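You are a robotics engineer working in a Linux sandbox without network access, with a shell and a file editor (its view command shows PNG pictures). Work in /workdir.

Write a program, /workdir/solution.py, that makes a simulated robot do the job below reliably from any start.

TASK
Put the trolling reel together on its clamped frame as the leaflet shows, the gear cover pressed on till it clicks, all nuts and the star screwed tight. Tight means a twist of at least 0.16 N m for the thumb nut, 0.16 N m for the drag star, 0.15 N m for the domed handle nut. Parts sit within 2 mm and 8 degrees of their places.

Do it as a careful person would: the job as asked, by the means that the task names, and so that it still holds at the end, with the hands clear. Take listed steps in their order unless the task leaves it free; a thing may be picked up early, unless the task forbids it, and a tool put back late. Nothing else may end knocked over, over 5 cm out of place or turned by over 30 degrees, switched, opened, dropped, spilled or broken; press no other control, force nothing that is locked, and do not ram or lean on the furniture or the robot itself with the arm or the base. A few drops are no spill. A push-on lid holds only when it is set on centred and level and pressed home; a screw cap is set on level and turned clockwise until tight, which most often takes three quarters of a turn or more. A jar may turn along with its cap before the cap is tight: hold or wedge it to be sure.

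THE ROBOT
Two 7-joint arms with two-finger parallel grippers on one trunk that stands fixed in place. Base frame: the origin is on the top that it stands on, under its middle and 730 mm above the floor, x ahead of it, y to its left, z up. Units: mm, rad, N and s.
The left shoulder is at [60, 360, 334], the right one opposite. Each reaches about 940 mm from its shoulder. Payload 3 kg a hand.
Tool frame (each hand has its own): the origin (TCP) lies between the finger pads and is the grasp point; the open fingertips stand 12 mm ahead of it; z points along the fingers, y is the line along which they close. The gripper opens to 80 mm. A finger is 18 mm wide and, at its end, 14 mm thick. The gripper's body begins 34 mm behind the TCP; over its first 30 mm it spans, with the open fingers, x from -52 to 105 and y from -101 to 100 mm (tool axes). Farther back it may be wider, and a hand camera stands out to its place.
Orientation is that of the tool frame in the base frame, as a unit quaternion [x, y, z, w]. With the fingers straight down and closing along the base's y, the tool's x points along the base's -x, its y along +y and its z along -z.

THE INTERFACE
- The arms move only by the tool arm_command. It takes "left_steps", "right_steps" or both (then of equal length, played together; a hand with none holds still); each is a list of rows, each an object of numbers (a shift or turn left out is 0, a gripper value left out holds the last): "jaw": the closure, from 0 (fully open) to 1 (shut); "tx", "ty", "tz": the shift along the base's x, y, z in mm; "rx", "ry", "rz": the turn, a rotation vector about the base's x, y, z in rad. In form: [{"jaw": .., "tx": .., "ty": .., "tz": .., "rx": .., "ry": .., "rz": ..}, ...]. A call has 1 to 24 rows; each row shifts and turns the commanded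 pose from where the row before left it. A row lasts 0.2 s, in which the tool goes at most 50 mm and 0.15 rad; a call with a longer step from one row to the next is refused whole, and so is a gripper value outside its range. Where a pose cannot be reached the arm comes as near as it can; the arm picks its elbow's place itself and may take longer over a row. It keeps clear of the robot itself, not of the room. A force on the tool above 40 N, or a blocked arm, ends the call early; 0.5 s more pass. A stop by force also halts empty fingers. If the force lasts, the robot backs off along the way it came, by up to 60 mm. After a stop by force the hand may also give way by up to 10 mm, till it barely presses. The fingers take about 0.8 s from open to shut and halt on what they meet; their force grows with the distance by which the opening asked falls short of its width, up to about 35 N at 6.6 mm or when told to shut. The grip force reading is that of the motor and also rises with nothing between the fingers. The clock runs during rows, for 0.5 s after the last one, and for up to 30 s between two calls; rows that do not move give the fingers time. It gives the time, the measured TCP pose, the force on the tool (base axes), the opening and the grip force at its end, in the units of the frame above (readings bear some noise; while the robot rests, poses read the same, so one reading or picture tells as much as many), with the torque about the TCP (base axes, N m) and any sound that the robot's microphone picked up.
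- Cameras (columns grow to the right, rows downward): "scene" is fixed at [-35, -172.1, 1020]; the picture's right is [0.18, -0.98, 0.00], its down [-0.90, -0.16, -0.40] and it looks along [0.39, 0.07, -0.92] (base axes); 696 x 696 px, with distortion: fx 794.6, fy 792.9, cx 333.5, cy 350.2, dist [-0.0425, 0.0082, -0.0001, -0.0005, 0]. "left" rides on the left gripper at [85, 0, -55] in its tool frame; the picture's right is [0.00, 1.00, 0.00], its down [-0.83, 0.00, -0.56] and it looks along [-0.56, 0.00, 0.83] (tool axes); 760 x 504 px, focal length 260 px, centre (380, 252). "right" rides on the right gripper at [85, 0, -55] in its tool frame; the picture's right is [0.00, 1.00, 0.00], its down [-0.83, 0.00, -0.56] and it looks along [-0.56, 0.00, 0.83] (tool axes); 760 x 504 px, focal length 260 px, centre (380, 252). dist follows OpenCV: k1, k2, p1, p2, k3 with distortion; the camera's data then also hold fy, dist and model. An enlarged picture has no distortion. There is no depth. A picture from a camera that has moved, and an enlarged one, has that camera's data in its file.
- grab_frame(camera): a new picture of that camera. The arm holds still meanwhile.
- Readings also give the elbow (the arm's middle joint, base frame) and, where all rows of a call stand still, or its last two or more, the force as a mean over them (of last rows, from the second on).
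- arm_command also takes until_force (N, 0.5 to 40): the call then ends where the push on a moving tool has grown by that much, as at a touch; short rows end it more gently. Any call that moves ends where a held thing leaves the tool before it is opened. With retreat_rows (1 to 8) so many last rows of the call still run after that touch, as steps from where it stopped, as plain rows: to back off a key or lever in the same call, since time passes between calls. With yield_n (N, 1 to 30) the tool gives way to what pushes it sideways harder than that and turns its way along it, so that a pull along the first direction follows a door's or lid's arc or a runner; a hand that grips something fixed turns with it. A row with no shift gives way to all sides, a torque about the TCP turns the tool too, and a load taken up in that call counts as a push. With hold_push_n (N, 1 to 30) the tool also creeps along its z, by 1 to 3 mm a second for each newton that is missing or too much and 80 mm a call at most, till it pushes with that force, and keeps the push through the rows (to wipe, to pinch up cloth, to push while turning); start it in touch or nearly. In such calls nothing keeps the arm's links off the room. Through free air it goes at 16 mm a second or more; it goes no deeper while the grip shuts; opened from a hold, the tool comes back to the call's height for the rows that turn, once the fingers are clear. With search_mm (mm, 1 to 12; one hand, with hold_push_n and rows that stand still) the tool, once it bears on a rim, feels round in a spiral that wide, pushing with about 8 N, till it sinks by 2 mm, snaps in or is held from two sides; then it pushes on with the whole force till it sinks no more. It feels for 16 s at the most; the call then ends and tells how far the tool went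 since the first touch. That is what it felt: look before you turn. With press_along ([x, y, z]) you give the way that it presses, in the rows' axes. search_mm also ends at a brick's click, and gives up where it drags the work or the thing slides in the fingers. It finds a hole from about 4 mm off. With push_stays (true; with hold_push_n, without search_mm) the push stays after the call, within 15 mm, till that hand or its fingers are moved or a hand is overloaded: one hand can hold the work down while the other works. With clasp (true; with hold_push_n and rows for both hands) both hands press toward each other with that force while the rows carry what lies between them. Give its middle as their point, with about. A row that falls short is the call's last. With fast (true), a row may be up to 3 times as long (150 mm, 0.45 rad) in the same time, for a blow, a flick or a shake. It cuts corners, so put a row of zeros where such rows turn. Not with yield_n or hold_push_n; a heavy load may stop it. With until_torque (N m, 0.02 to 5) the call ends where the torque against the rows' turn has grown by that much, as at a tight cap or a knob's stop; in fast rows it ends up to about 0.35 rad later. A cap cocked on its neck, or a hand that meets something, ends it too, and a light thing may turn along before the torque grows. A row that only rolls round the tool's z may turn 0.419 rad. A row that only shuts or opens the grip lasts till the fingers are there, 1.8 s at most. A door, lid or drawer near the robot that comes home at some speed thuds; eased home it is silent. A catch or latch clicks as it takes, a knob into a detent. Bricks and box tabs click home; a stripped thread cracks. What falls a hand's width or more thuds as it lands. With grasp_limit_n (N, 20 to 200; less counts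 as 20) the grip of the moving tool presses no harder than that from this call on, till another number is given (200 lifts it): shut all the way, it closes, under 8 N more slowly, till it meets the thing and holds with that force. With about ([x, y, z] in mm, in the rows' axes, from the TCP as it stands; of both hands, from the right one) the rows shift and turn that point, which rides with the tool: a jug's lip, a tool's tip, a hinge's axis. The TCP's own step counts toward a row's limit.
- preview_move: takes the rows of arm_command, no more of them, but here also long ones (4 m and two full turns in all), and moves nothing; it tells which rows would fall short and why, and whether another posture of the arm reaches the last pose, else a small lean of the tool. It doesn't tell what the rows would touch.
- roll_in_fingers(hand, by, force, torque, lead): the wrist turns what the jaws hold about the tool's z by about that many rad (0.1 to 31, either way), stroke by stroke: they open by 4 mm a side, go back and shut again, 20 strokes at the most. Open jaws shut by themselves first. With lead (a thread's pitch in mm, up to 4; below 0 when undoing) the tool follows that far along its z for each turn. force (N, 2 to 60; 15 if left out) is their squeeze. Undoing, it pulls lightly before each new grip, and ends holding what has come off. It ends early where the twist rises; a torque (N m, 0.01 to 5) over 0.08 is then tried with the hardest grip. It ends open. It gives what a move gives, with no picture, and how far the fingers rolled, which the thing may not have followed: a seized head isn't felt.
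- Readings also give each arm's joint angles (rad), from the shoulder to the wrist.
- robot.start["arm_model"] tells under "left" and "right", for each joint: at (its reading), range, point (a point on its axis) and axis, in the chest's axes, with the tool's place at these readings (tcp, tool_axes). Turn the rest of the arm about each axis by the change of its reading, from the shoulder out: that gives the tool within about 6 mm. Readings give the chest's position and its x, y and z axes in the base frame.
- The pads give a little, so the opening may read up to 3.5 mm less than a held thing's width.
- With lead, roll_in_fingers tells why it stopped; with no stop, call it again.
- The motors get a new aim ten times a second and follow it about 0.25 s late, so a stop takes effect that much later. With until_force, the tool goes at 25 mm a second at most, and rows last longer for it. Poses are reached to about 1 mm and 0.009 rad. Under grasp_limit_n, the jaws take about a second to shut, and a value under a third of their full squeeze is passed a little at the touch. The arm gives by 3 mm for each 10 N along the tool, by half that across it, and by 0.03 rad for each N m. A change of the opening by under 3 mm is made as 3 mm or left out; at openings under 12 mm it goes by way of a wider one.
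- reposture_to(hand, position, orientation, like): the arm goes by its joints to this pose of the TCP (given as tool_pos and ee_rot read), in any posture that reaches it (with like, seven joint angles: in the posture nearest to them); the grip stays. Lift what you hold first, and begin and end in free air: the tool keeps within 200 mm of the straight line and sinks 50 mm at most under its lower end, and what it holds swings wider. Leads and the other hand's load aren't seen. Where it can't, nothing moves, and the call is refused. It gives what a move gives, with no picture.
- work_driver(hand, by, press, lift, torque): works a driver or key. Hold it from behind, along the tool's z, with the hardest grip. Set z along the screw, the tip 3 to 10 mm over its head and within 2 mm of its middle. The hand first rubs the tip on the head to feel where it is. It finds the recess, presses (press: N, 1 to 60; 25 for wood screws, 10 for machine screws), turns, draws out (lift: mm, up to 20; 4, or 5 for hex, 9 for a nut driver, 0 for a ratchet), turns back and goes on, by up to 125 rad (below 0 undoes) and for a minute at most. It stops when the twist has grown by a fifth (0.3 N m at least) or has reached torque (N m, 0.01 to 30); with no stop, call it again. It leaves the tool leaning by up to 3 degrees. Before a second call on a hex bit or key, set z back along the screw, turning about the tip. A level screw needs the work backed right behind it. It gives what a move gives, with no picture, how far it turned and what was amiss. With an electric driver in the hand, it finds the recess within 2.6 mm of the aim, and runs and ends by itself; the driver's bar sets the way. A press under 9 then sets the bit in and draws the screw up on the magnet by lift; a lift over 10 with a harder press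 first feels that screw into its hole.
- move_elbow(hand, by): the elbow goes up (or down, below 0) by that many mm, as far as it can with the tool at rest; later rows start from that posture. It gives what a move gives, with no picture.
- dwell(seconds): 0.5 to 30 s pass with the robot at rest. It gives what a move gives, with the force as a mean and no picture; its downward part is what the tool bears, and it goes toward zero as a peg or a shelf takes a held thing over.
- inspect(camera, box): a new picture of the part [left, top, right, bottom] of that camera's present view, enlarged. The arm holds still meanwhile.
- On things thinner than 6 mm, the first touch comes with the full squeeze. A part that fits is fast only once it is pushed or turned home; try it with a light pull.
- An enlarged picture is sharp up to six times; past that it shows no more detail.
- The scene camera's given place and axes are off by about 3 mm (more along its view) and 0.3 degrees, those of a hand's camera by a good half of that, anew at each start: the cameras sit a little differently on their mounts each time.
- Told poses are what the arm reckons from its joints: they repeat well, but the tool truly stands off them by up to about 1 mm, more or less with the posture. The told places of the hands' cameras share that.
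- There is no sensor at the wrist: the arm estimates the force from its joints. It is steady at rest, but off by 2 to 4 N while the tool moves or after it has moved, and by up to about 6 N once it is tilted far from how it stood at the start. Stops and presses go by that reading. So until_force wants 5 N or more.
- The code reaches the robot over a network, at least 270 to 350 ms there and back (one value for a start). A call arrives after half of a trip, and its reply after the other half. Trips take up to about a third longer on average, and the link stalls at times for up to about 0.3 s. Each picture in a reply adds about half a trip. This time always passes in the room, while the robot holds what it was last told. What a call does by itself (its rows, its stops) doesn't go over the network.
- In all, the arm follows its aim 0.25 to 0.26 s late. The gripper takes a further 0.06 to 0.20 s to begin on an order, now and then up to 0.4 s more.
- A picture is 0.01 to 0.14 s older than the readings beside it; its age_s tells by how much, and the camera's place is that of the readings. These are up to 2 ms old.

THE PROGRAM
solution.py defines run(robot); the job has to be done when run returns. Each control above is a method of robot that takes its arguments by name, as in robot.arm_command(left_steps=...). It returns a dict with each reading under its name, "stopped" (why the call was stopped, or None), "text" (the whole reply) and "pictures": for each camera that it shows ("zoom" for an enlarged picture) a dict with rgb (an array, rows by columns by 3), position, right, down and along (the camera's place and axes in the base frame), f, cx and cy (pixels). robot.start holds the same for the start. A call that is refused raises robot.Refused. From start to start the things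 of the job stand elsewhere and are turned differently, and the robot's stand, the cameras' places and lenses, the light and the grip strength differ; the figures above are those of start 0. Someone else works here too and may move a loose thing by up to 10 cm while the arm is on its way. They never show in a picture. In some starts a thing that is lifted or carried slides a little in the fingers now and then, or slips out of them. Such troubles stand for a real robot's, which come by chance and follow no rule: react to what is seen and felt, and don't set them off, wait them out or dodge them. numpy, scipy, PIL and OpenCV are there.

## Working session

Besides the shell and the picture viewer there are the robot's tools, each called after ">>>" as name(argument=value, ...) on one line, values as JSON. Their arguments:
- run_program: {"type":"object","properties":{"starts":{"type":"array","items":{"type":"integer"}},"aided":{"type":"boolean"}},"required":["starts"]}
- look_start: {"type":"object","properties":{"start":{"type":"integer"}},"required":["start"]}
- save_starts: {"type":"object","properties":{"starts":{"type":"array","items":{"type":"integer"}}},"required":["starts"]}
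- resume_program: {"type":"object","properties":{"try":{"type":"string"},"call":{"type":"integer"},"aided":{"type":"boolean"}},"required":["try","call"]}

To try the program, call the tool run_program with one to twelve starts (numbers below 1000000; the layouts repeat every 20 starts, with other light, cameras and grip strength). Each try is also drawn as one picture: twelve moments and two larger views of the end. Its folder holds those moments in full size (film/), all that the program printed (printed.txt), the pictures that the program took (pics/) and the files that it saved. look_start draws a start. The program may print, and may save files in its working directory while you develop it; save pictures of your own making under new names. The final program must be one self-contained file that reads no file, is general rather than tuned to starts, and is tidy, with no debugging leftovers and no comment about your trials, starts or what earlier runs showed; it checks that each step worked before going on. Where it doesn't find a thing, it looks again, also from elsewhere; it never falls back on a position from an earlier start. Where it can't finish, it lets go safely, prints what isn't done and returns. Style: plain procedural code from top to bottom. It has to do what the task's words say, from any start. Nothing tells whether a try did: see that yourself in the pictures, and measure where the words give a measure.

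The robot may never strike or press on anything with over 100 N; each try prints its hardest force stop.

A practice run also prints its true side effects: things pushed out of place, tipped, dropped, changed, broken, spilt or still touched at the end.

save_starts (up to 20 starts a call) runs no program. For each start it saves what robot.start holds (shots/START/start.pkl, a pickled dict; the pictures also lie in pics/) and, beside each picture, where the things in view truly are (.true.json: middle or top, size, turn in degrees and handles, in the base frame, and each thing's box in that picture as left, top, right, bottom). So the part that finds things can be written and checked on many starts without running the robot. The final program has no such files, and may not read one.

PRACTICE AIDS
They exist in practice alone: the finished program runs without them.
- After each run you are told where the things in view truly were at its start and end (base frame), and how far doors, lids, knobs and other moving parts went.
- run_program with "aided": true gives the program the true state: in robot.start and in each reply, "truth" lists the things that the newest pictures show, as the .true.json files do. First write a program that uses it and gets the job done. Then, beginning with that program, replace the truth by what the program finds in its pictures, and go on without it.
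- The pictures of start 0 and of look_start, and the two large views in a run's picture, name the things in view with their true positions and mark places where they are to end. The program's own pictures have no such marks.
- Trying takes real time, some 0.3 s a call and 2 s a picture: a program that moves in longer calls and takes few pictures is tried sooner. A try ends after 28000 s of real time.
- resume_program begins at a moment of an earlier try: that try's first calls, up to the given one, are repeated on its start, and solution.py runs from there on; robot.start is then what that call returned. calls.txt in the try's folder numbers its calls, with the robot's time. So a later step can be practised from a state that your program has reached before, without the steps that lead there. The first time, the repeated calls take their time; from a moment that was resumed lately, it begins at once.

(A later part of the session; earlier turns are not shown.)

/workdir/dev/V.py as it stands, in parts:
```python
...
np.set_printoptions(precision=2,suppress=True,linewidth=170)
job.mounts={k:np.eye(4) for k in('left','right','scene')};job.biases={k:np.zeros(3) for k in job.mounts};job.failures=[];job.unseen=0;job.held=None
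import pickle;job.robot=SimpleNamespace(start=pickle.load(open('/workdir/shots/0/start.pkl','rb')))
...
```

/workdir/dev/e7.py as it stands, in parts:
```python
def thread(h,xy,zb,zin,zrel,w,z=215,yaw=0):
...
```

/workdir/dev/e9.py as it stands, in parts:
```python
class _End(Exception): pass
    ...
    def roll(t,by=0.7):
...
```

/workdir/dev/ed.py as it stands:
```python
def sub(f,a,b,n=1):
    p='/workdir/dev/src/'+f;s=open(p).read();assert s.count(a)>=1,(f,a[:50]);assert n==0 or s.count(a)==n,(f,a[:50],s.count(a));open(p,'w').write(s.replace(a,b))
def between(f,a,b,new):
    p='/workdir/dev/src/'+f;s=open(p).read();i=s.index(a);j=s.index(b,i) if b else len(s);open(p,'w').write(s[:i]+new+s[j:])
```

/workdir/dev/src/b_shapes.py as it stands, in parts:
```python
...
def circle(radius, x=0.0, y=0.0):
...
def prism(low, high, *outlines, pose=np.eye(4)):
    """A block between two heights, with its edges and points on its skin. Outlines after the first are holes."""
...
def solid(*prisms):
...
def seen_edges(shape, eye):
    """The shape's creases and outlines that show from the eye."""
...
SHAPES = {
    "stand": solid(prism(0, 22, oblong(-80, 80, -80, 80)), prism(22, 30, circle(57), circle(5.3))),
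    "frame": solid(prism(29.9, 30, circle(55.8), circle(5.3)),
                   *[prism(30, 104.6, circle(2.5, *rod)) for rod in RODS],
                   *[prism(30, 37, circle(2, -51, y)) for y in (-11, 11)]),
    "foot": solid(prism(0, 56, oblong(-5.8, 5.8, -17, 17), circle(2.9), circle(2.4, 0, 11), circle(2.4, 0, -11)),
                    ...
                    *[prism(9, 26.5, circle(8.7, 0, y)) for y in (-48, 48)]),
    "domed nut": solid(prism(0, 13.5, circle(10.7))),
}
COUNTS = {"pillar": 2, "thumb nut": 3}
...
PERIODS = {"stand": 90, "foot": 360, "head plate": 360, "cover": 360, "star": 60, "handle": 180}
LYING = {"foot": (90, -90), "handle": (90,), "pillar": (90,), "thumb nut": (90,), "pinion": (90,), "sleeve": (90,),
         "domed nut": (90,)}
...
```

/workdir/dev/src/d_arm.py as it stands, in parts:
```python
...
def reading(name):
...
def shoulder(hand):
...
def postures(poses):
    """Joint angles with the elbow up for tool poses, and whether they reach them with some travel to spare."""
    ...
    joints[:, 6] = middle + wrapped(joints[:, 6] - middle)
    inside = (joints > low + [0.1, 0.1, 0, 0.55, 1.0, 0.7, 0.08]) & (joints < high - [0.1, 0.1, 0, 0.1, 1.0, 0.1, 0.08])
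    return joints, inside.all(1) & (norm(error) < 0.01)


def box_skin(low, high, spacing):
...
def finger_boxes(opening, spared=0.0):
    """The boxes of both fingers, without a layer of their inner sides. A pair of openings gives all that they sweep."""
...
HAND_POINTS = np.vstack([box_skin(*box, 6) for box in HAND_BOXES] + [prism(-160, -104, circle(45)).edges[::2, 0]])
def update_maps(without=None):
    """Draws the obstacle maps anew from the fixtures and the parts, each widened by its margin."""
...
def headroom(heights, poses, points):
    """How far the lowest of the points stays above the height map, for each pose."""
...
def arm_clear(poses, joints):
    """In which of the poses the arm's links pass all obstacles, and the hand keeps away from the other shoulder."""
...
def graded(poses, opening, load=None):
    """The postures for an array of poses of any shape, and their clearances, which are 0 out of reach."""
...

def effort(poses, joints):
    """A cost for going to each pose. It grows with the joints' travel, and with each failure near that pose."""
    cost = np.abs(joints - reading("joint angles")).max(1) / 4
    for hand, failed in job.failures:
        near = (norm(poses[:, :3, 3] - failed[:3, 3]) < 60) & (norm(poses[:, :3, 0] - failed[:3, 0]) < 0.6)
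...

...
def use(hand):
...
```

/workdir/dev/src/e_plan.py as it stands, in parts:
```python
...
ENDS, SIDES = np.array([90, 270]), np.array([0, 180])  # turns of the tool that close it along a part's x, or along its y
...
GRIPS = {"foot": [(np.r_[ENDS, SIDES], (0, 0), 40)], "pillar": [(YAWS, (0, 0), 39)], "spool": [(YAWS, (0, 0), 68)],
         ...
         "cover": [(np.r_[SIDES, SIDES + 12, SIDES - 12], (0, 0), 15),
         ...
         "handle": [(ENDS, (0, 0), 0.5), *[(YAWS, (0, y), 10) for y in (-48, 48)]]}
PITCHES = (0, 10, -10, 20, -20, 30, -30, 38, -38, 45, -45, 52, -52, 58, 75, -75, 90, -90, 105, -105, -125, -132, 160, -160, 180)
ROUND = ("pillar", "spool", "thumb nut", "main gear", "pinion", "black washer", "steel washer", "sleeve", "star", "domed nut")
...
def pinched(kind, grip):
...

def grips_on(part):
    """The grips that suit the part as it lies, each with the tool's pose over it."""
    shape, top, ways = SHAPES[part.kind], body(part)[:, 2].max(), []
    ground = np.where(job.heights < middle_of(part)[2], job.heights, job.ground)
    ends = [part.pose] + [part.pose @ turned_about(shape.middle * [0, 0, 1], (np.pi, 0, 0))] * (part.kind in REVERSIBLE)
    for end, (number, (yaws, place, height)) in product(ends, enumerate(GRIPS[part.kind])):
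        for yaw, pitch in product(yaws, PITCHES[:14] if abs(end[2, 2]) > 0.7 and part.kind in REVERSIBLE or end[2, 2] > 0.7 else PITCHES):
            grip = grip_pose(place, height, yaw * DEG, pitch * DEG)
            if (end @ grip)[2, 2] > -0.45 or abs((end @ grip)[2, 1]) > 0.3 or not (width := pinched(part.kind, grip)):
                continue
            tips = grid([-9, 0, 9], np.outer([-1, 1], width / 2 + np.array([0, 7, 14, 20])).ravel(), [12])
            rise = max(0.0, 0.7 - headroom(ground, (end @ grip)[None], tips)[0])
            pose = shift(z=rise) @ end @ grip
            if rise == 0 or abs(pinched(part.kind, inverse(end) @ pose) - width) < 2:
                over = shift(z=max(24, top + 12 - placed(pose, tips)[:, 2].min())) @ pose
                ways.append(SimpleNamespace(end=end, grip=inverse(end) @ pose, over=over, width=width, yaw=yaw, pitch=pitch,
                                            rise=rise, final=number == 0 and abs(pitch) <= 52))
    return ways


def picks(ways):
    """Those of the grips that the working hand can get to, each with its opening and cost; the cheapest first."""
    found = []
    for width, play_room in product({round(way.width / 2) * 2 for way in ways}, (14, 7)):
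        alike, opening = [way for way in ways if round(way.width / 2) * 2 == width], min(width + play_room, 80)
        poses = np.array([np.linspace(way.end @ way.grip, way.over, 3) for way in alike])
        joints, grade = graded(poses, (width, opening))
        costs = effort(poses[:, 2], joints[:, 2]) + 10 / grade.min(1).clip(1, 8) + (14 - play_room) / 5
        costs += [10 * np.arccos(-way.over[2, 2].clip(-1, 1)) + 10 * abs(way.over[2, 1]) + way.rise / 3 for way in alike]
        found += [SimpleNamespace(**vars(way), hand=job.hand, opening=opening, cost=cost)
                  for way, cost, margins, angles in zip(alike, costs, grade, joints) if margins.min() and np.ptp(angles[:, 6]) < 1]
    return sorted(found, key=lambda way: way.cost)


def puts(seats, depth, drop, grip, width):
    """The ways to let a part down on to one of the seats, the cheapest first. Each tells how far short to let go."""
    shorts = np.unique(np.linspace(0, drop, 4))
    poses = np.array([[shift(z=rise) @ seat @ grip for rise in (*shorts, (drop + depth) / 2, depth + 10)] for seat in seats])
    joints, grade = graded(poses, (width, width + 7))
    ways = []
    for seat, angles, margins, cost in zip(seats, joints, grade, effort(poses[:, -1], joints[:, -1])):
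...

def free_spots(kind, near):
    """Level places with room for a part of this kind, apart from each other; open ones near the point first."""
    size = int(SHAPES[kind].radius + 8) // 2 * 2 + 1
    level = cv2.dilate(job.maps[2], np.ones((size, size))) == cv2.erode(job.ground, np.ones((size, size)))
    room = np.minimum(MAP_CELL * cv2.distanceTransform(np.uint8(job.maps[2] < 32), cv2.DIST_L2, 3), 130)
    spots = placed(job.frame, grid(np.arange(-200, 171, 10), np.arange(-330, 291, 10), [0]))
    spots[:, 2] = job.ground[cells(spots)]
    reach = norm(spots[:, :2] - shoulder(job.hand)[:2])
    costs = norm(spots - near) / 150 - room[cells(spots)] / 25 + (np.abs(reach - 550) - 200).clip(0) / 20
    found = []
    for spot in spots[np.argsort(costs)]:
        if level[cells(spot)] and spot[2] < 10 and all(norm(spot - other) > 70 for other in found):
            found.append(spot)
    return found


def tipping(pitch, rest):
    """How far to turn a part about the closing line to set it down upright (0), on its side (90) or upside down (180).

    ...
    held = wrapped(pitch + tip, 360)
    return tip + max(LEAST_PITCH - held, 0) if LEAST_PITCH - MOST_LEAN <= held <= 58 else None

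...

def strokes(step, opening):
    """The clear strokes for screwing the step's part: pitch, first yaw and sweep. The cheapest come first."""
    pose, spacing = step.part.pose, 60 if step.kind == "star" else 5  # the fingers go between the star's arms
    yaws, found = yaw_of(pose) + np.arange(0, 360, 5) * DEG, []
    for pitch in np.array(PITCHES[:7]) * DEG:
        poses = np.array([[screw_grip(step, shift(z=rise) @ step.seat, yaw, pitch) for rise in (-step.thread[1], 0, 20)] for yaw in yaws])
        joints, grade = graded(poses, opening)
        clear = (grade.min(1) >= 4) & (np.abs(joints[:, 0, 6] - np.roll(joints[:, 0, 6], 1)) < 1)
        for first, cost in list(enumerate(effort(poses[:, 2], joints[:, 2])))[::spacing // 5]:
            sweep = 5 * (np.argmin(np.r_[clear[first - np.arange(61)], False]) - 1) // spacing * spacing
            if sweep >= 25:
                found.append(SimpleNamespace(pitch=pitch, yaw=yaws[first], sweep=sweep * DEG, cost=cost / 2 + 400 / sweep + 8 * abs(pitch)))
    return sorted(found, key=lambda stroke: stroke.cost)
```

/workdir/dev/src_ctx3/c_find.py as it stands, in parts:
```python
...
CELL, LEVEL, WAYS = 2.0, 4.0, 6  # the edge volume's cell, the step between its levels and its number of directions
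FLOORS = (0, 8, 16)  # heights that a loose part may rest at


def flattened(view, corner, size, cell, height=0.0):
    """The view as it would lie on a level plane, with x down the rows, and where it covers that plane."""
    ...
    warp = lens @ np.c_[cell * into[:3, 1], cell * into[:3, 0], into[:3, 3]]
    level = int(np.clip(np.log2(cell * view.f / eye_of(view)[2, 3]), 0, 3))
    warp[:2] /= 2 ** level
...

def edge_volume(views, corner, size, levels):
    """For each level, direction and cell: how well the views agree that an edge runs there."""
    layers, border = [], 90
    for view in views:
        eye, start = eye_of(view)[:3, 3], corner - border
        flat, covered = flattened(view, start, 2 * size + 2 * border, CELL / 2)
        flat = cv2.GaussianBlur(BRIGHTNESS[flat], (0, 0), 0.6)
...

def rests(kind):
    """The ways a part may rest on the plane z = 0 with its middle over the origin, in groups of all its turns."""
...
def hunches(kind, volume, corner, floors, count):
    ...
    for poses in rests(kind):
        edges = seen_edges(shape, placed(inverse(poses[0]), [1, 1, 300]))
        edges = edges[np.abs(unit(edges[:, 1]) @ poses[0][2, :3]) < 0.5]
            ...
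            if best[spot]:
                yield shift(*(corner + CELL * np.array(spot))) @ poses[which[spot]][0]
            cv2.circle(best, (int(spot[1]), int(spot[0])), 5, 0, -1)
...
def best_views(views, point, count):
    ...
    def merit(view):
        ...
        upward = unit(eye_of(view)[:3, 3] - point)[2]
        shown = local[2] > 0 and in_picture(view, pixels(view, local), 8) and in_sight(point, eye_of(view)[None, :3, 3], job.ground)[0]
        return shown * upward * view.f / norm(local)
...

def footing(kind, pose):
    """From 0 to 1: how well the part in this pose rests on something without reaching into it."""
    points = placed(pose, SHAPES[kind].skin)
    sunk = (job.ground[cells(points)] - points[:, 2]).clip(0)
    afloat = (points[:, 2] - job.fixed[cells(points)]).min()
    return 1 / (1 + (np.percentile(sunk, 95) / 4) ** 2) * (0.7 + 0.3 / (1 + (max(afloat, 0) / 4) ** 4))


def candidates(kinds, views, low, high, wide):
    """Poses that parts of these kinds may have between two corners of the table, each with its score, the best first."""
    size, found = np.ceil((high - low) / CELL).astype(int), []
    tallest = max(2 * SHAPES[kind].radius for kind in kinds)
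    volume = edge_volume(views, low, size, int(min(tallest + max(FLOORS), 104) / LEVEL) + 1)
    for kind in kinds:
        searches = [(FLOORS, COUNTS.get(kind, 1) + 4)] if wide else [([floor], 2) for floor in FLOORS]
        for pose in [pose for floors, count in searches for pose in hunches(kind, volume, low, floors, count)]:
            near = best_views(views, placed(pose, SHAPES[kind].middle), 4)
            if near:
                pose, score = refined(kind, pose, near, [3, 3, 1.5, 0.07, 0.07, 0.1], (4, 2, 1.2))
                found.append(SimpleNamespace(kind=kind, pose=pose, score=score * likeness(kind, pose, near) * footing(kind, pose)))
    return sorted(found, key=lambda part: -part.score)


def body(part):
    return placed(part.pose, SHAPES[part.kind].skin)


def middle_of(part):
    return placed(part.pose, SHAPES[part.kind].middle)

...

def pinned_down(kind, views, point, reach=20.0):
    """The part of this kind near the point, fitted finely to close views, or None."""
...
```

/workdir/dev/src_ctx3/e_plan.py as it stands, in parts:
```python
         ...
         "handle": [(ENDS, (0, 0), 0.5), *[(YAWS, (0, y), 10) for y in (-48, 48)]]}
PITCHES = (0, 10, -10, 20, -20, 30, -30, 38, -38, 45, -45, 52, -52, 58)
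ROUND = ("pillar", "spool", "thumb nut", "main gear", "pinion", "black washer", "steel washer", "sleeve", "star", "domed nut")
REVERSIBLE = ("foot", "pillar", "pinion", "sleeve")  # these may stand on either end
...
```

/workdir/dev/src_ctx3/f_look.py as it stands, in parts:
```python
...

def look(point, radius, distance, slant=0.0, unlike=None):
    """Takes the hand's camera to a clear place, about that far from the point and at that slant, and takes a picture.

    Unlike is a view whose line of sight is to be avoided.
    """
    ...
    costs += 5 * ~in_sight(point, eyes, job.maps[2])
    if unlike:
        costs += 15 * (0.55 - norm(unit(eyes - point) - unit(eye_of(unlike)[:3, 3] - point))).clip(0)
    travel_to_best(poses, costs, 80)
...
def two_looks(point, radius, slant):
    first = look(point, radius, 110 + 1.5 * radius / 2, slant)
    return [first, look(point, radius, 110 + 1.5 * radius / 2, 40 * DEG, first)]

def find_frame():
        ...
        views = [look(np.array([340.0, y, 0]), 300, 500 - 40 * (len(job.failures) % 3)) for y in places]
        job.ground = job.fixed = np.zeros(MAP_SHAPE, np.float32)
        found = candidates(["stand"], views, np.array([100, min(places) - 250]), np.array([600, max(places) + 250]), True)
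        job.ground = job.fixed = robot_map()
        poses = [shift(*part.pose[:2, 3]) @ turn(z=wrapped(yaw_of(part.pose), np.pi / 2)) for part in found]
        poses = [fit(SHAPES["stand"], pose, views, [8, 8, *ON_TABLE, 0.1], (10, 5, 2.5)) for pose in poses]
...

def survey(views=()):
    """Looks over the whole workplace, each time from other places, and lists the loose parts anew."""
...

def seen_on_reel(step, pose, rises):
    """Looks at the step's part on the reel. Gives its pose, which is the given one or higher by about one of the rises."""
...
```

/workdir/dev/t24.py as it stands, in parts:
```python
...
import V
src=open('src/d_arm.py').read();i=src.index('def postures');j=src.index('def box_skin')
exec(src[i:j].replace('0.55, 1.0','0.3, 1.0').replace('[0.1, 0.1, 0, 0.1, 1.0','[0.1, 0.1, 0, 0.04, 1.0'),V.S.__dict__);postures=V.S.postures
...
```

```bash
cd /workdir/dev; cat > /tmp/p1.py <<'E'
import sys;sys.path.insert(0,'/workdir/dev')
from ed import *
sub('d_arm.py','''low + [0.1, 0.1, 0, 0.55, 1.0, 0.7, 0.08]) & (joints < high - [0.1, 0.1, 0, 0.1, 1.0, 0.1, 0.08])''','''low + [0.1, 0.1, 0, 0.35, 1.0, 0.7, 0.08]) & (joints < high - [0.1, 0.1, 0, 0.07, 1.0, 0.1, 0.08])''')
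between('d_arm.py','def effort','    for hand, failed in','''def effort(poses, joints):
    """A cost for going to each pose. It grows with the joints' travel, near the elbow's limits and with each failure near that pose."""
    cost = np.abs(joints - reading("joint angles")).max(1) / 4 + 6 * (0.75 - joints[:, 3]).clip(0) + 30 * (joints[:, 3] - 2.9).clip(0)
''')
between('e_plan.py','def grips_on','def puts','''def grips_on(part):
    """The grips that suit the part as it lies, each with the tool's pose over it.

    The standing foot may also be taken askew; it then turns as the fingers shut.
    """
    shape, top, ways = SHAPES[part.kind], body(part)[:, 2].max(), []
    ground = np.where(job.heights < middle_of(part)[2], job.heights, job.ground)
    ends = [part.pose] + [part.pose @ turned_about(shape.middle * [0, 0, 1], (np.pi, 0, 0))] * (part.kind in REVERSIBLE)
    standing = max(end[2, 2] for end in ends) > 0.7
    skews = (0, 15, -15, 28, -28, 38, -38) if standing and part.kind == "foot" else [0]
    for end, skew, (number, (yaws, place, height)) in product(ends, skews, enumerate(GRIPS[part.kind])):
        end = end @ turn(z=skew * DEG)
        for yaw, pitch in product(ENDS if skew else yaws, PITCHES + (() if standing else SIDE_PITCHES)):
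            grip = grip_pose(place, height, yaw * DEG, pitch * DEG)
            if (end @ grip)[2, 2] > -0.45 or abs((end @ grip)[2, 1]) > 0.3 or not (width := pinched(part.kind, grip)):
                continue
            tips = grid([-9, 0, 9], np.outer([-1, 1], width / 2 + np.array([0, 7, 14, 20])).ravel(), [12])
            rise = max(0.0, 0.7 - headroom(ground, (end @ grip)[None], tips)[0])
            pose = shift(z=rise) @ end @ grip
            if rise == 0 or abs(pinched(part.kind, inverse(end) @ pose) - width) < 2:
                over = shift(z=max(24, top + 12 - placed(pose, tips)[:, 2].min())) @ pose
                ways.append(SimpleNamespace(end=end, grip=inverse(end) @ pose, over=over, width=width, yaw=yaw, pitch=pitch,
                                            span=2 * round(width / 2 + abs(skew) / 4), rise=rise, final=number == 0 and abs(pitch) <= 52,
                                            cost=10 * np.arccos(min(-pose[2, 2], 1)) + 10 * abs(pose[2, 1]) + rise / 3 + abs(skew) / 3))
    return ways


def picks(ways):
    """Those of the grips that the working hand can get to, each with its opening and cost; the cheapest first."""
    found = []
    for span, play_room in product({way.span for way in ways}, (14, 7)):
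        alike, opening = [way for way in ways if way.span == span], min(span + play_room, 80)
        poses = np.array([np.linspace(way.end @ way.grip, way.over, 3) for way in alike])
        joints, grade = graded(poses, (min(way.width for way in alike), opening))
        costs = effort(poses[:, 2], joints[:, 2]) + 10 / grade.min(1).clip(1, 8) + (14 - play_room) / 5
        found += [SimpleNamespace(**{**vars(way), "hand": job.hand, "opening": opening, "cost": way.cost + cost})
                  for way, cost, margins, angles in zip(alike, costs, grade, joints) if margins.min() and np.ptp(angles[:, 6]) < 1]
    return sorted(found, key=lambda way: way.cost)


''')
sub('e_plan.py','''52, -52, 58, 75, -75, 90, -90, 105, -105, -125, -132, 160, -160, 180)''','''52, -52, 58)
SIDE_PITCHES = (75, -75, 90, -90, 105, -105, -125, -132, 160, -160, 180)  # for parts that lie or are upside down''')
between('e_plan.py','def free_spots','def tipping','''def free_spots(kind, near):
    """Level places with room for a part of this kind, apart from each other and from hard places; open ones near the point first."""
    size = int(SHAPES[kind].radius + 8) // 2 * 2 + 1
    level = cv2.dilate(job.maps[2], np.ones((size, size))) == cv2.erode(job.ground, np.ones((size, size)))
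    rooms = [np.minimum(MAP_CELL * cv2.distanceTransform(np.uint8(job.maps[2] < top), cv2.DIST_L2, 3), 130) for top in (12, 32)]
    spots = placed(job.frame, grid(np.arange(-200, 171, 10), np.arange(-330, 291, 10), [0]))
    spots[:, 2] = job.ground[cells(spots)]
    reach = norm(spots[:, :2] - shoulder(job.hand)[:2])
    costs = norm(spots - near) / 150 - sum(rooms)[cells(spots)] / 40 + (np.abs(reach - 550) - 200).clip(0) / 20
    found = []
    for spot in spots[np.argsort(costs)]:
        if (level[cells(spot)] and spot[2] < 10 and all(norm(spot - other) > 70 for other in found)
                and all(norm(spot - other) > 170 for other in job.hard_places)):
            found.append(spot)
    return found


''')
sub('e_plan.py','''    return tip + max(LEAST_PITCH - held, 0) if LEAST_PITCH - MOST_LEAN <= held <= 58 else None''','''    return tip + np.clip(LEAST_PITCH - held, 0, MOST_LEAN) if -52 <= held <= 58 else None''')
between('e_plan.py','def strokes',None,'''def strokes(step, opening):
    """The clear strokes for screwing the step's part: pitch, first yaw and sweep. The cheapest come first."""
    pose, spacing = step.part.pose, 60 if step.kind == "star" else 5  # the fingers go between the star's arms
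    yaws, found = yaw_of(pose) + np.arange(0, 360, 5) * DEG, []
    for pitch in np.array([0, 10, -10, 15, -15, 20, -20, 25, -25, 30, -30]) * DEG:
        poses = np.array([[screw_grip(step, shift(z=rise) @ step.seat, yaw, pitch) for rise in (-step.thread[1], 0, 20)] for yaw in yaws])
        joints, grade = graded(poses, opening)
        costs = effort(poses[:, 2], joints[:, 2]) / 2 + 20 * abs(pitch)
        for margin, first in product((4, 2), range(0, len(yaws), spacing // 5)):
            clear = (grade.min(1) >= margin) & (np.abs(joints[:, 0, 6] - np.roll(joints[:, 0, 6], 1)) < 1)
            sweep = 5 * (np.argmin(np.r_[clear[first - np.arange(61)], False]) - 1) // spacing * spacing
            if sweep >= 15:
                found.append(SimpleNamespace(pitch=pitch, yaw=yaws[first], sweep=sweep * DEG, cost=costs[first] + 400 / sweep + 24 / margin))
    return sorted(found, key=lambda stroke: stroke.cost)
''')
E
python3 /tmp/p1.py; sed -i 's/job.held=None$/job.held=None;job.hard_places=[]/' V.py
export OMP_NUM_THREADS=1; (python3 t16.py 0 6  > /tmp/a.txt 2>&1 & python3 t16.py 11 10 > /tmp/b.txt 2>&1; wait); cat /tmp/a.txt /tmp/b.txt
```

```text
0 116s EARLY cover(468,-7) r10>(142,163); thumb nut(86,41): NONE;
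6 105s foot(196,-369): r58/42>(329,-590) r-30/11; stroke l -10 25; stroke l 0 80; stroke r -15 65; pinion(233,-492): r45/43>(420,-605) r52/26; cover(107,-528): r38/18>(422,-613) r-10/7; stroke r 10 120; stroke r 10 150;
11 110s foot(484,237)T: r-90/13>(123,172) r-45/21>(146,161) r0/3; sleeve(221,-8): r30/10; cover(108,-27): r-20/10;
10 86s foot(480,-459): r0/14>(466,-459) r30/11; thumb nut(130,-482): r45/14; stroke l -10 25; thumb nut(176,-448): NONE; stroke l 0 80; stroke r 15 65; stroke r 10 120; handle(282,-600)T: r-52/16>(405,-618) r10/6; stroke r 10 150;
```

```bash
cd /workdir/dev; cat > t25.py <<'E'
from t23 import *
why(10,'thumb nut',(176,-448),5);why(10,'thumb nut',(176,-448),0);why(6,'pinion',(233,-492),9);why(6,'pinion',(233,-492),4)
print([(q.kind,q.centre[:2]) for q in parts_of(10)])
E
export OMP_NUM_THREADS=1; python3 t25.py | cut -c1-700
```

```text
10 thumb nut [ 176. -448.    7.] axis [0. 0. 1.] x [ 0.96 -0.28  0.  ] 336 grips; near: [('thumb nut', array([ 130., -482.]))]
  right {'reach': (292, [-52, -45, -38, -30, -20, -10, 0, 10, 20, 30, 38, 45, 52, 58]), 'hand': (27, [-52, -45, 45, 52, 58]), 'arm': (17, [-52, -45, 45, 52, 58])}
  left {'reach': (237, [-52, -45, -38, -30, -20, -10, 0, 10, 20, 30, 38, 45, 52, 58]), 'arm': (99, [-52, -45, -38, -30, -20, -10, 10, 20, 30, 38, 45, 52, 58])}
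10 thumb nut [ 176. -448.    7.] axis [0. 0. 1.] x [ 0.96 -0.28  0.  ] 336 grips; near: [('thumb nut', array([ 130., -482.]))]
  right {'reach': (292, [-52, -45, -38, -30, -20, -10, 0, 10, 20, 30, 38, 45, 52, 58]), 'hand': (31, [-52, -45, 45, 52, 58]), 'arm': (13, [-52, 52, 58])}
  left {'reach': (237, [-52, -45, -38, -30, -20, -10, 0, 10, 20, 30, 38, 45, 52, 58]), 'arm': (97, [-52, -45, -38, -30, -20, -10, 10, 20, 30, 38, 45, 52, 58]), 'hand': (2, [-45, 45])}
6 pinion [ 233. -492.    7.] axis [0. 0. 1.] x [-0.03 -1.    0.  ] 240 grips; near: []
  right {'reach': (154, [-52, -45, -38, -30, -20, -10, 0, 10, 20, 30, 38, 45, 52, 58]), 'fing': (40, [-52, -45, -38, -30, 30, 38, 45, 52, 58]), 'hand': (10, [-52, -45, -30, 30, 52, 58]), 'arm': (35, [-52, -45, -38, -30, 30, 38, 45, 52, 58]), 'OK': (1, [(45, -122)])}
  left {'reach': (218, [-52, -45, -38, -30, -20, -10, 0, 10, 20, 30, 38, 45, 52, 58]), 'arm': (22, [-52, -45, -38, -30, 30, 38, 45, 52, 58])}
6 pinion [ 233. -492.    7.] axis [0. 0. 1.] x [-0.03 -1.    0.  ] 240 grips; near: []
  right {'reach': (154, [-52, -45, -38, -30, -20, -10, 0, 10, 20, 30, 38, 45, 52, 58]), 'fing': (50, [-52, -45, -38, -30, 30, 38, 45, 52, 58]), 'hand': (16, [-52, -45, -38, -30, 30, 38, 45, 52, 58]), 'arm': (19, [-52, -45, 45, 52, 58]), 'OK': (1, [(45, -122)])}
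  left {'reach': (218, [-52, -45, -38, -30, -20, -10, 0, 10, 20, 30, 38, 45, 52, 58]), 'arm': (22, [-52, -45, -38, -30, 30, 38, 45, 52, 58])}
[('pillar', array([ 415., -300.])), ('pillar', array([ 415., -235.])), ('foot', array([ 480., -459.])), ('spool', array([ 450., -730.])), ('head plate', array([ 449., -595.])), ('pinion', array([ 266., -211.])), ('main gear', array([ 330., -747.])), ('black washer', array([ 350., -300.])), ('steel washer', array([ 287., -260.])), ('sleeve', array([ 269., -692.])), ('handle', array([ 282., -600.])), ('thumb nut', array([ 130., -482.])), ('thumb nut', array([ 176., -448.])), ('cover', array([  98., -645.])), ('star', array([ 331., -659.])), ('domed nut', array([ 234., -745.]))]
```

```bash
cd /workdir/dev; cat > t25.py <<'E'
from t23 import *
def table(n,kind,near,upto,pitches,yaws,tips=2.5):
    p,G=why(n,kind,near,upto);job.hand='right';c=p.pose[:3,3]
    f=np.vstack([box_skin(*b,4) for b in finger_boxes((21,28),3.5)])
    for pitch in pitches:
        s='';info=[]
        for yaw in yaws:
            P=np.array([shift(*c)@shift(z=r)@grip_pose((0,0),tips,yaw*DEG,pitch*DEG) for r in(0,24)]);J,R=postures(P)
            w=placed(P[0],HAND_POINTS);g=w[:,2]-job.maps[2][cells(w)]
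            s+='.' if not R.all() else 'a' if not arm_clear(P,J).all() else 'f' if headroom(job.maps[2],P,f).min()<-.6 else 'H' if g.min()<2 else '#'
            if s[-1]=='H': info.append((yaw,w[g.argmin()].round().astype(int).tolist(),int(g.min())))
            if yaw==yaws[len(yaws)//2]: q=J
        print(pitch,s,q[1],info[::4])
table(10,'thumb nut',(176,-448),0,(34,38,41,45,48,52),range(-100,31,5))
table(6,'pinion',(233,-492),0,(26,30,34,38,45),range(-150,31,5))
E
export OMP_NUM_THREADS=1; python3 t25.py | cut -c1-330 | grep -v "^  "
```

```text
10 thumb nut [ 176. -448.    7.] axis [0. 0. 1.] x [ 0.96 -0.28  0.  ] 336 grips; near: [('thumb nut', array([ 130., -482.]))]
34 ........................... [-0.64  0.06  0.    3.06 -0.03  0.62 -0.  ] []
38 ........................... [-0.64  0.1  -0.    3.01 -0.03  0.7  -0.  ] []
41 ........................... [-0.64  0.13  0.    2.97 -0.02  0.75 -0.  ] []
45 ....HHHHHHHHHHHHHHHHHH..... [-0.63  0.18 -0.    2.92 -0.02  0.83 -0.  ] [(-80, [278, -477, 27], -15), (-60, [277, -465, 30], -11), (-40, [288, -423, 34], -70), (-20, [286, -422, 60], -44), (0, [285, -426, 46], -58)]
48 .#HHHHHHHHHHHHaaaaaaaaaaa.. [-0.63  0.22  0.    2.88 -0.02  0.88 -0.  ] [(-90, [277, -479, 42], 0), (-70, [281, -460, 24], -17), (-50, [287, -423, 28], -76)]
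52 #HHHHHHHHHHHHHHaaaaaaaaaaaa [-0.63  0.26 -0.    2.83 -0.02  0.96 -0.  ] [(-95, [261, -504, 21], 0), (-75, [275, -472, 21], -20), (-55, [284, -427, 26], -78), (-35, [288, -422, 30], -74)]
6 pinion [ 233. -492.    7.] axis [0. 0. 1.] x [-0.03 -1.    0.  ] 240 grips; near: []
26 ................ffffffffffffff....... [-0.7   0.1   0.    2.95  0.3   0.54  0.06] []
30 ..........ffffffffffffffffffffffffff. [-0.72  0.12  0.    2.91  0.28  0.63  0.06] []
34 ........fffffffffffffffffffffffffffff [-0.74  0.16 -0.    2.86  0.26  0.71  0.06] []
38 ......fffffffffffffffffffffffffffffff [-0.76  0.2  -0.    2.81  0.25  0.79  0.05] []
45 ...ffffffffffffffffffffffffffffffffff [-0.78  0.27 -0.    2.72  0.23  0.93  0.05] []
```

```bash
cd /workdir; ls runs/024_start27/*.jpg; python3 -c "
import cv2,numpy as np,glob
f=sorted(glob.glob('runs/024_start27/o*.jpg'));a=cv2.imread(f[0]);b=cv2.imread(f[3]);cv2.imwrite('v/a.png',np.hstack([a,b]))"
```

```text
runs/024_start27/o001_ex.jpg
runs/024_start27/o002_held.jpg
runs/024_start27/o003_seen.jpg
runs/024_start27/o004_seen.jpg
```

View /workdir/v/a.png

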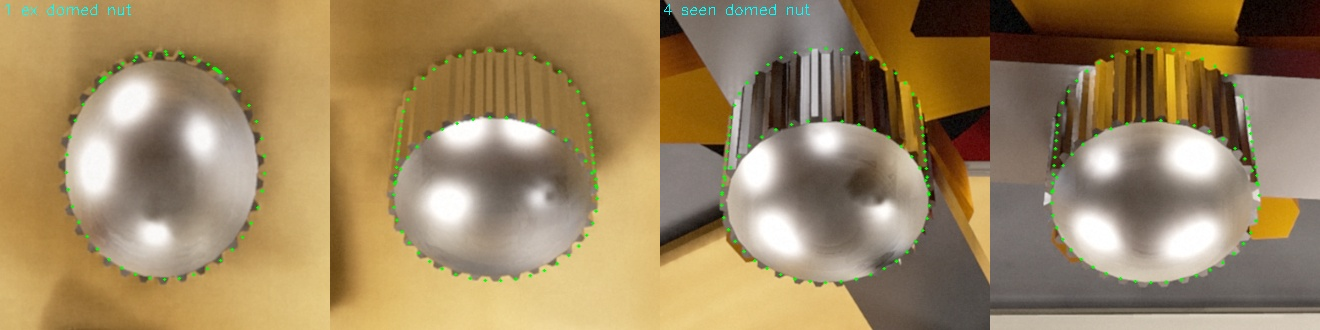

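```bash
cd /workdir/dev; cat > /tmp/p2.py <<'E'
import sys;sys.path.insert(0,'/workdir/dev')
from ed import *
sub('b_shapes.py','''"domed nut": solid(prism(0, 13.5, circle(10.7))),''','''"domed nut": solid(prism(-0.1, 0, circle(3.1)), prism(0, 13.5, circle(10.7)), prism(13.5, 17.5, circle(0.2))),''')
f='c_find.py'
sub(f,'''FLOORS = (0, 8, 16)  # heights that a loose part may rest at''','''FLOORS = np.array([0, 8, 16, 24])  # heights over the base of a search that a part may rest at''')
sub(f,'def flattened(view, corner, size, cell, height=0.0):','def flattened(view, corner, size, cell, height):')
sub(f,'np.log2(cell * view.f / eye_of(view)[2, 3])','np.log2(cell * view.f / (eye_of(view)[2, 3] - height))')
sub(f,'''def edge_volume(views, corner, size, levels):
    """For each level, direction''','''def edge_volume(views, corner, size, base, levels):
    """For each level from the base up, direction''')
sub(f,'''    for view in views:
        eye, start = eye_of(view)[:3, 3], corner - border
        flat, covered = flattened(view, start, 2 * size + 2 * border, CELL / 2)''','''    for view in [view for view in views if eye_of(view)[2, 3] > base + 20]:
        eye, start = eye_of(view)[:3, 3] - [0, 0, base], corner - border
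        flat, covered = flattened(view, start, 2 * size + 2 * border, CELL / 2, base)''')
between(f,'def rests','        edges = seen_edges(shape, placed(inverse(poses[0])','''def rests(kind, dropped):
    """The ways a part may rest on the plane z = 0 with its middle over the origin, in groups of all its turns."""
    shape, leans = SHAPES[kind], [(lean, 0) for lean in LYING.get(kind, ())]
    step = min(20 * DEG, 4 / shape.radius)
    if dropped:
        leans = list(product((25, 55, 90), range(0, PERIODS.get(kind, 1), 90)))
        leans += [] if kind in REVERSIBLE else [(180 - lean, side) for lean, side in [(0, 0), *leans] if lean < 90]
    for lean, side in [(0, 0), *leans]:
        period = (360 if lean % 180 else PERIODS.get(kind, 1)) * DEG
        pose = turn(y=lean * DEG) @ turn(z=side * DEG) @ shift(*-shape.middle)
        pose[2, 3] -= placed(pose, shape.skin)[:, 2].min()
        yield [turn(z=yaw) @ pose for yaw in np.linspace(0, period, int(np.ceil(period / step)), endpoint=False)]


def hunches(kind, dropped, volume, corner, base, floors, count):
    """The poses in which the part's edges, as seen from above, find most support in the volume."""
    shape, size = SHAPES[kind], np.array(volume.shape[2:])
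    pad = int(shape.radius / CELL) + 2
    under = cells(corner + CELL * grid(*map(np.arange, size)).reshape(*size, 2))
    lowest, highest = -widened(-job.ground, 4)[under] - base, widened(job.heights, 0.7 * shape.radius)[under] - base
    floors = {floor: fits for floor in floors if (fits := (lowest < floor + 4) & (highest > floor - 4)).any()}
    for poses in rests(kind, dropped):
''')
sub(f,'yield shift(*(corner + CELL * np.array(spot))) @','yield shift(*(corner + CELL * np.array(spot)), base) @')
sub(f,'in_sight(point, eye_of(view)[None, :3, 3], job.ground)','in_sight(point, eye_of(view)[None, :3, 3], job.heights)')
between(f,'def footing','def body','''def footing(kind, pose):
    """From 0 to 1: how well the part in this pose rests on something without reaching into it."""
    points = placed(pose, SHAPES[kind].skin)
    sunk = np.percentile((job.ground[cells(points)] - points[:, 2]).clip(0), 95)
    gaps = points[:, 2] - job.heights[cells(points)]
    return (0.7 + 0.3 / (1 + (max(gaps.min(), 0) / 4) ** 4)) / (1 + (sunk / 4) ** 2) * (1 if np.median(gaps) > -1.5 else 0.3)


def candidates(kinds, views, low, high, base=0, count=0, dropped=()):
    """Poses that parts of these kinds may have between two corners of the table, each with its score, the best first.

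    With a count, that many are tried for each rest; without, two for each rest and floor. Dropped kinds may lie any way.
    """
    size, found = np.ceil((high - low) / CELL).astype(int), []
    tallest = max(2 * SHAPES[kind].radius for kind in kinds)
    volume = edge_volume(views, low, size, base, int(min(tallest + max(FLOORS), 104) / LEVEL) + 1)
    for kind in kinds:
        searches = [(FLOORS, COUNTS.get(kind, 1) - 1 + count)] if count else [([floor], 2) for floor in FLOORS]
        lean = 0.15 if kind in dropped else 0.07
        for pose in [pose for search in searches for pose in hunches(kind, kind in dropped, volume, low, base, *search)]:
            near = best_views(views, placed(pose, SHAPES[kind].middle), 4)
            if near:
                pose, score = refined(kind, pose, near, [3, 3, 1.5, lean, lean, 0.1], (4, 2, 1.2))
                score *= likeness(kind, pose, near) * footing(kind, pose)
                found.append(SimpleNamespace(kind=kind, pose=pose, score=score, dropped=kind in dropped))
    return sorted(found, key=lambda part: -part.score)


''')
between(f,'def pinned_down',None,'''def pinned_down(kind, views, part, reach):
    """The part of this kind that fits close views best near where a part was seen, or None."""
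    shape, point, fits = SHAPES[kind], middle_of(part), []
    base = max(8 * round(body(part)[:, 2].min() / 8) - 16, 0)
    found = candidates([kind], views, point[:2] - reach - shape.radius, point[:2] + reach + shape.radius, base, 0, [kind] * part.dropped)
    poses = [other.pose for other in found if norm(middle_of(other) - point) < reach + 10]
    for end in (1, 0, -1):  # upright, lying and upside down
        for pose in [pose for pose in poses if int(pose[2, 2] / 0.8) == end][:2]:
            middle = placed(pose, shape.middle)
            if end:
                level = turned_about(middle, np.cross(pose[:3, 2], [0, 0, end])) @ pose
                level = turned_about(middle, np.cross(level[:3, 2], [0, 0, end])) @ level
                seeds = [(level, 0.003)] + [(turned_about(middle, (0.25 * np.cos(way), 0.25 * np.sin(way), 0)) @ level, 0.15)
                                            for way in np.arange(6) * 60 * DEG] + [(pose, 0.15)]
            else:
                seeds = [(turned_about(middle, (0, 0, way)) @ pose, 0.1) for way in np.arange(8) * 45 * DEG]
            for seed, lean in seeds:
                fitted, score = refined(kind, seed, views, [3, 3, 3, lean, lean, 0.2], (np.clip(shape.radius / 6, 3, 8), 3, 1.5, 0.6))
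                score *= likeness(kind, fitted, views) * footing(kind, fitted) * (1 if lean < 0.01 else 0.97 if shape.radius > 30 else 0.88)
                fits.append(SimpleNamespace(kind=kind, pose=fitted, score=score))
    return max(fits, key=lambda part: part.score, default=None)
''')
f='f_look.py'
sub(f,'''        job.ground = job.fixed = np.zeros(MAP_SHAPE, np.float32)
        found = candidates(["stand"], views, np.array([100, min(places) - 250]), np.array([600, max(places) + 250]), True)
        job.ground = job.fixed = robot_map()
''','''        found = candidates(["stand"], views, np.array([100, min(places) - 250]), np.array([600, max(places) + 250]), count=5)
''')
between(f,'def survey','def seen_on_reel','''def survey(views=(), dropped=()):
    """Looks over the whole workplace, each time from other places, and lists the loose parts anew."""
    use(nearest_hand(job.frame[:3, 3]))
    job.surveys += 1
    aside = 40 * (job.surveys > 1) * np.array([np.cos(2.4 * job.surveys), np.sin(2.4 * job.surveys), 0])
    views = list(views)
    for row, x in enumerate((-230, -40, 150)):
        views += [look(placed(job.frame, [x, y, 0]) + aside, 170, 330) for y in (-250, 0, 250)[::(-1) ** row]]
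    kinds = [kind for kind in GRIPS if sum(part.kind == kind for part in job.reel) < COUNTS.get(kind, 1)]
    job.parts, job.unseen = [], 0
    update_maps()
    found = candidates(kinds, views, job.frame[:2, 3] - [330, 380], job.frame[:2, 3] + [290, 340], 0, 5, dropped)
    job.parts = chosen([part for part in doubted(found) if part.score > 0.1])
    update_maps()


def doubted(found):
    """Marks down the candidates that have turned out wrong before."""
    for part, (kind, place) in product(found, job.mistakes):
        part.score *= 0.5 if part.kind == kind and norm(middle_of(part) - place) < 15 else 1
    return found


def hunt(kind, point):
    """Looks round the point for a part that may lie any way and on top of anything, and lists it. Tells whether it was there."""
    use(nearest_hand(job.frame[:3, 3]) if norm(point - shoulder(job.hand)) > 700 else job.hand)
    update_maps()
    point = np.r_[point[:2], job.heights[cells(point)]]
    views = [look(point, 110, 210)]
    for _ in range(2):
        views.append(look(point, 110, 210, 30 * DEG, views))
    highest = min(widened(job.heights, 60)[cells(point)], 160)
    found = [part for base in range(0, int(highest) + 5, 32) for part in candidates([kind], views, point[:2] - 100, point[:2] + 100, base, 3, [kind])]
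    best = max(doubted(found), key=lambda part: part.score, default=None)
    if best and best.score > 0.25:
        job.parts.append(best)
        update_maps()
    return best and best.score > 0.25


def examine(part):
    """Looks at a loose part from close by and corrects its pose. Gives the views, or None if the part is not there."""
    views = two_looks(middle_of(part), SHAPES[part.kind].radius + 15, 0)
    update_maps(without=part)
    found = pinned_down(part.kind, views, part, 20)
    rivals = [pinned_down(kind, views, part, 8) for kind in SMALL if part.kind in SMALL and kind != part.kind]
    there = found and found.score > max([0.35] + [rival.score - 0.05 for rival in rivals if rival])
    if there:
        part.pose = found.pose
    else:
        job.mistakes.append((part.kind, middle_of(part)))
        job.parts = [other for other in job.parts if other is not part]
    update_maps()
    return views if there else None


''')
sub(f,'''def look(point, radius, distance, slant=0.0, unlike=None):''','''def look(point, radius, distance, slant=0.0, unlike=()):''')
sub(f,'Unlike is a view whose line of sight is to be avoided.','Unlike lists views whose lines of sight are to be avoided.')
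sub(f,'''    if unlike:
        costs += 15 * (0.55 - norm(unit(eyes - point) - unit(eye_of(unlike)[:3, 3] - point))).clip(0)''','''    for view in unlike:
        costs += 15 * (0.55 - norm(unit(eyes - point) - unit(eye_of(view)[:3, 3] - point))).clip(0)''')
sub(f,'40 * DEG, first)]','40 * DEG, [first])]')
E
python3 /tmp/p2.py; grep -n "chosen" src/*.py | cut -c1-140
```

```text
src/c_find.py:196:def chosen(found, known=()):
src/f_look.py:107:    job.parts = chosen([part for part in doubted(found) if part.score > 0.1])
```

```bash
cd /workdir; grep -n "STEP 14" runs/022_start43/log.txt; awk '/STEP 14/{f=1} f' runs/022_start43/log.txt | sed -e 's/   */ /g' -e 's/\[ /[/g' | grep -A3 -B12 "stopped in row.*force on" | cut -c1-170 | head -40; for r in runs/022_start*; do grep -h "^[0-9]* survey" $r/log.txt | head -1 | grep -o "[a-z]*([-0-9,]*)0\.[0-3][0-9]" | tr '\n' ' '; done
```

```text
1058:2516 == STEP 14 star call 1262
2715 . r arm [369. -226.2 145.5] y-150.1 t0.1 F [-1.3 1.9 0. ] Tz0.29 w 61.4 q3 -0.38 q7 -3.11 
2720 . r arm until_tor=0.5 [369.9 -225.1 144.6] y-90.2 t0.1 F [1.4 7.7 0.3] Tz0.02 w 44.6 q3 0.52 q7 1.79 
2724 . r arm [369. -226.4 145.3] y-149.8 t0.3 F [0.6 0.7 0.2] Tz0.16 w 61.4 q3 -0.38 q7 -3.11 
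2729 . r arm until_tor=0.5 [370. -225. 143.1] y-89.8 t0.4 F [1. 9. -1.8] Tz0.22 w 44.6 q3 0.52 q7 1.79 
2733 . r arm [369.1 -226.3 144. ] y-149.7 t0.4 F [-1.8 0.8 0.8] Tz0.42 w 61.4 q3 -0.40 q7 -3.13 
2738 . r arm until_tor=0.5 [370.1 -224.9 143.3] y-90.2 t0.2 F [2.5 6.9 0.4] Tz0.35 w 44.6 q3 0.51 q7 1.79 
2742 . r arm [368.9 -226.8 143.5] y-150.0 t0.0 F [0.1 0.6 -0.3] Tz0.40 w 61.4 q3 -0.39 q7 -3.11 
2750 . r arm until_tor=0.5 [370. -224.9 142.9] y31.7 t0.3 F [1. 1.8 -0.7] Tz0.33 w 44.6 q3 0.14 q7 -0.19 
2753 . r arm until_tor=0.5 [370. -224.9 142.5] y-90.1 t0.1 F [1. 4.5 -0.1] Tz0.23 w 44.6 q3 0.51 q7 1.80 
2755 . r arm [370. -224.9 142.5] y-90.2 t0.2 F [-0.2 0.5 -0.4] Tz0.18 w 62.4 q3 0.52 q7 1.80 
2761 . r arm [369.2 -226.1 142.9] y96.5 t0.3 F [-1.8 0.6 2.1] Tz0.11 w 62.4 q3 -0.04 q7 -1.26 
2764 . r arm [368.9 -226. 142.6] y-150.0 t0.4 F [-0.2 0.6 -1.2] Tz0.16 w 62.4 q3 -0.38 q7 -3.11 
2769 . r arm until_tor=0.5 [361.7 -213.9 142. ] y127.5 t0.4 F [-3.8 7.1 0.6] Tz0.55 w 30.7 q3 -0.12 q7 -1.75 stopped in row 14 (right hand): the force on the tool passed 
2770 . r arm [361.4 -213.8 141.8] y126.9 t0.4 F [-2.5 1.9 0.2] Tz0.19 w 61.7 q3 -0.12 q7 -1.74 
2770 SETBACK in screw : the fingers do not get round with the star
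2770 SETBACK in tighten : the fingers do not get round with the star
pillar(494,226)0.39 foot(482,152)0.35 head(440,-187)0.29 main(331,-349)0.34 black(350,99)0.35 sleeve(276,-271)0.35 pillar(417,166)0.29 thumb(207,238)0.32 steel(374,161)0.28 pinion(111,-95)0.28 thumb(503,187)0.18 domed(172,-176)0.16 thumb(532,-45)0.15 foot(198,-368)0.39 thumb(376,249)0.32 main(332,-345)0.30 thumb(295,274)0.13 pinion(599,159)0.39 main(329,-347)0.30 
```

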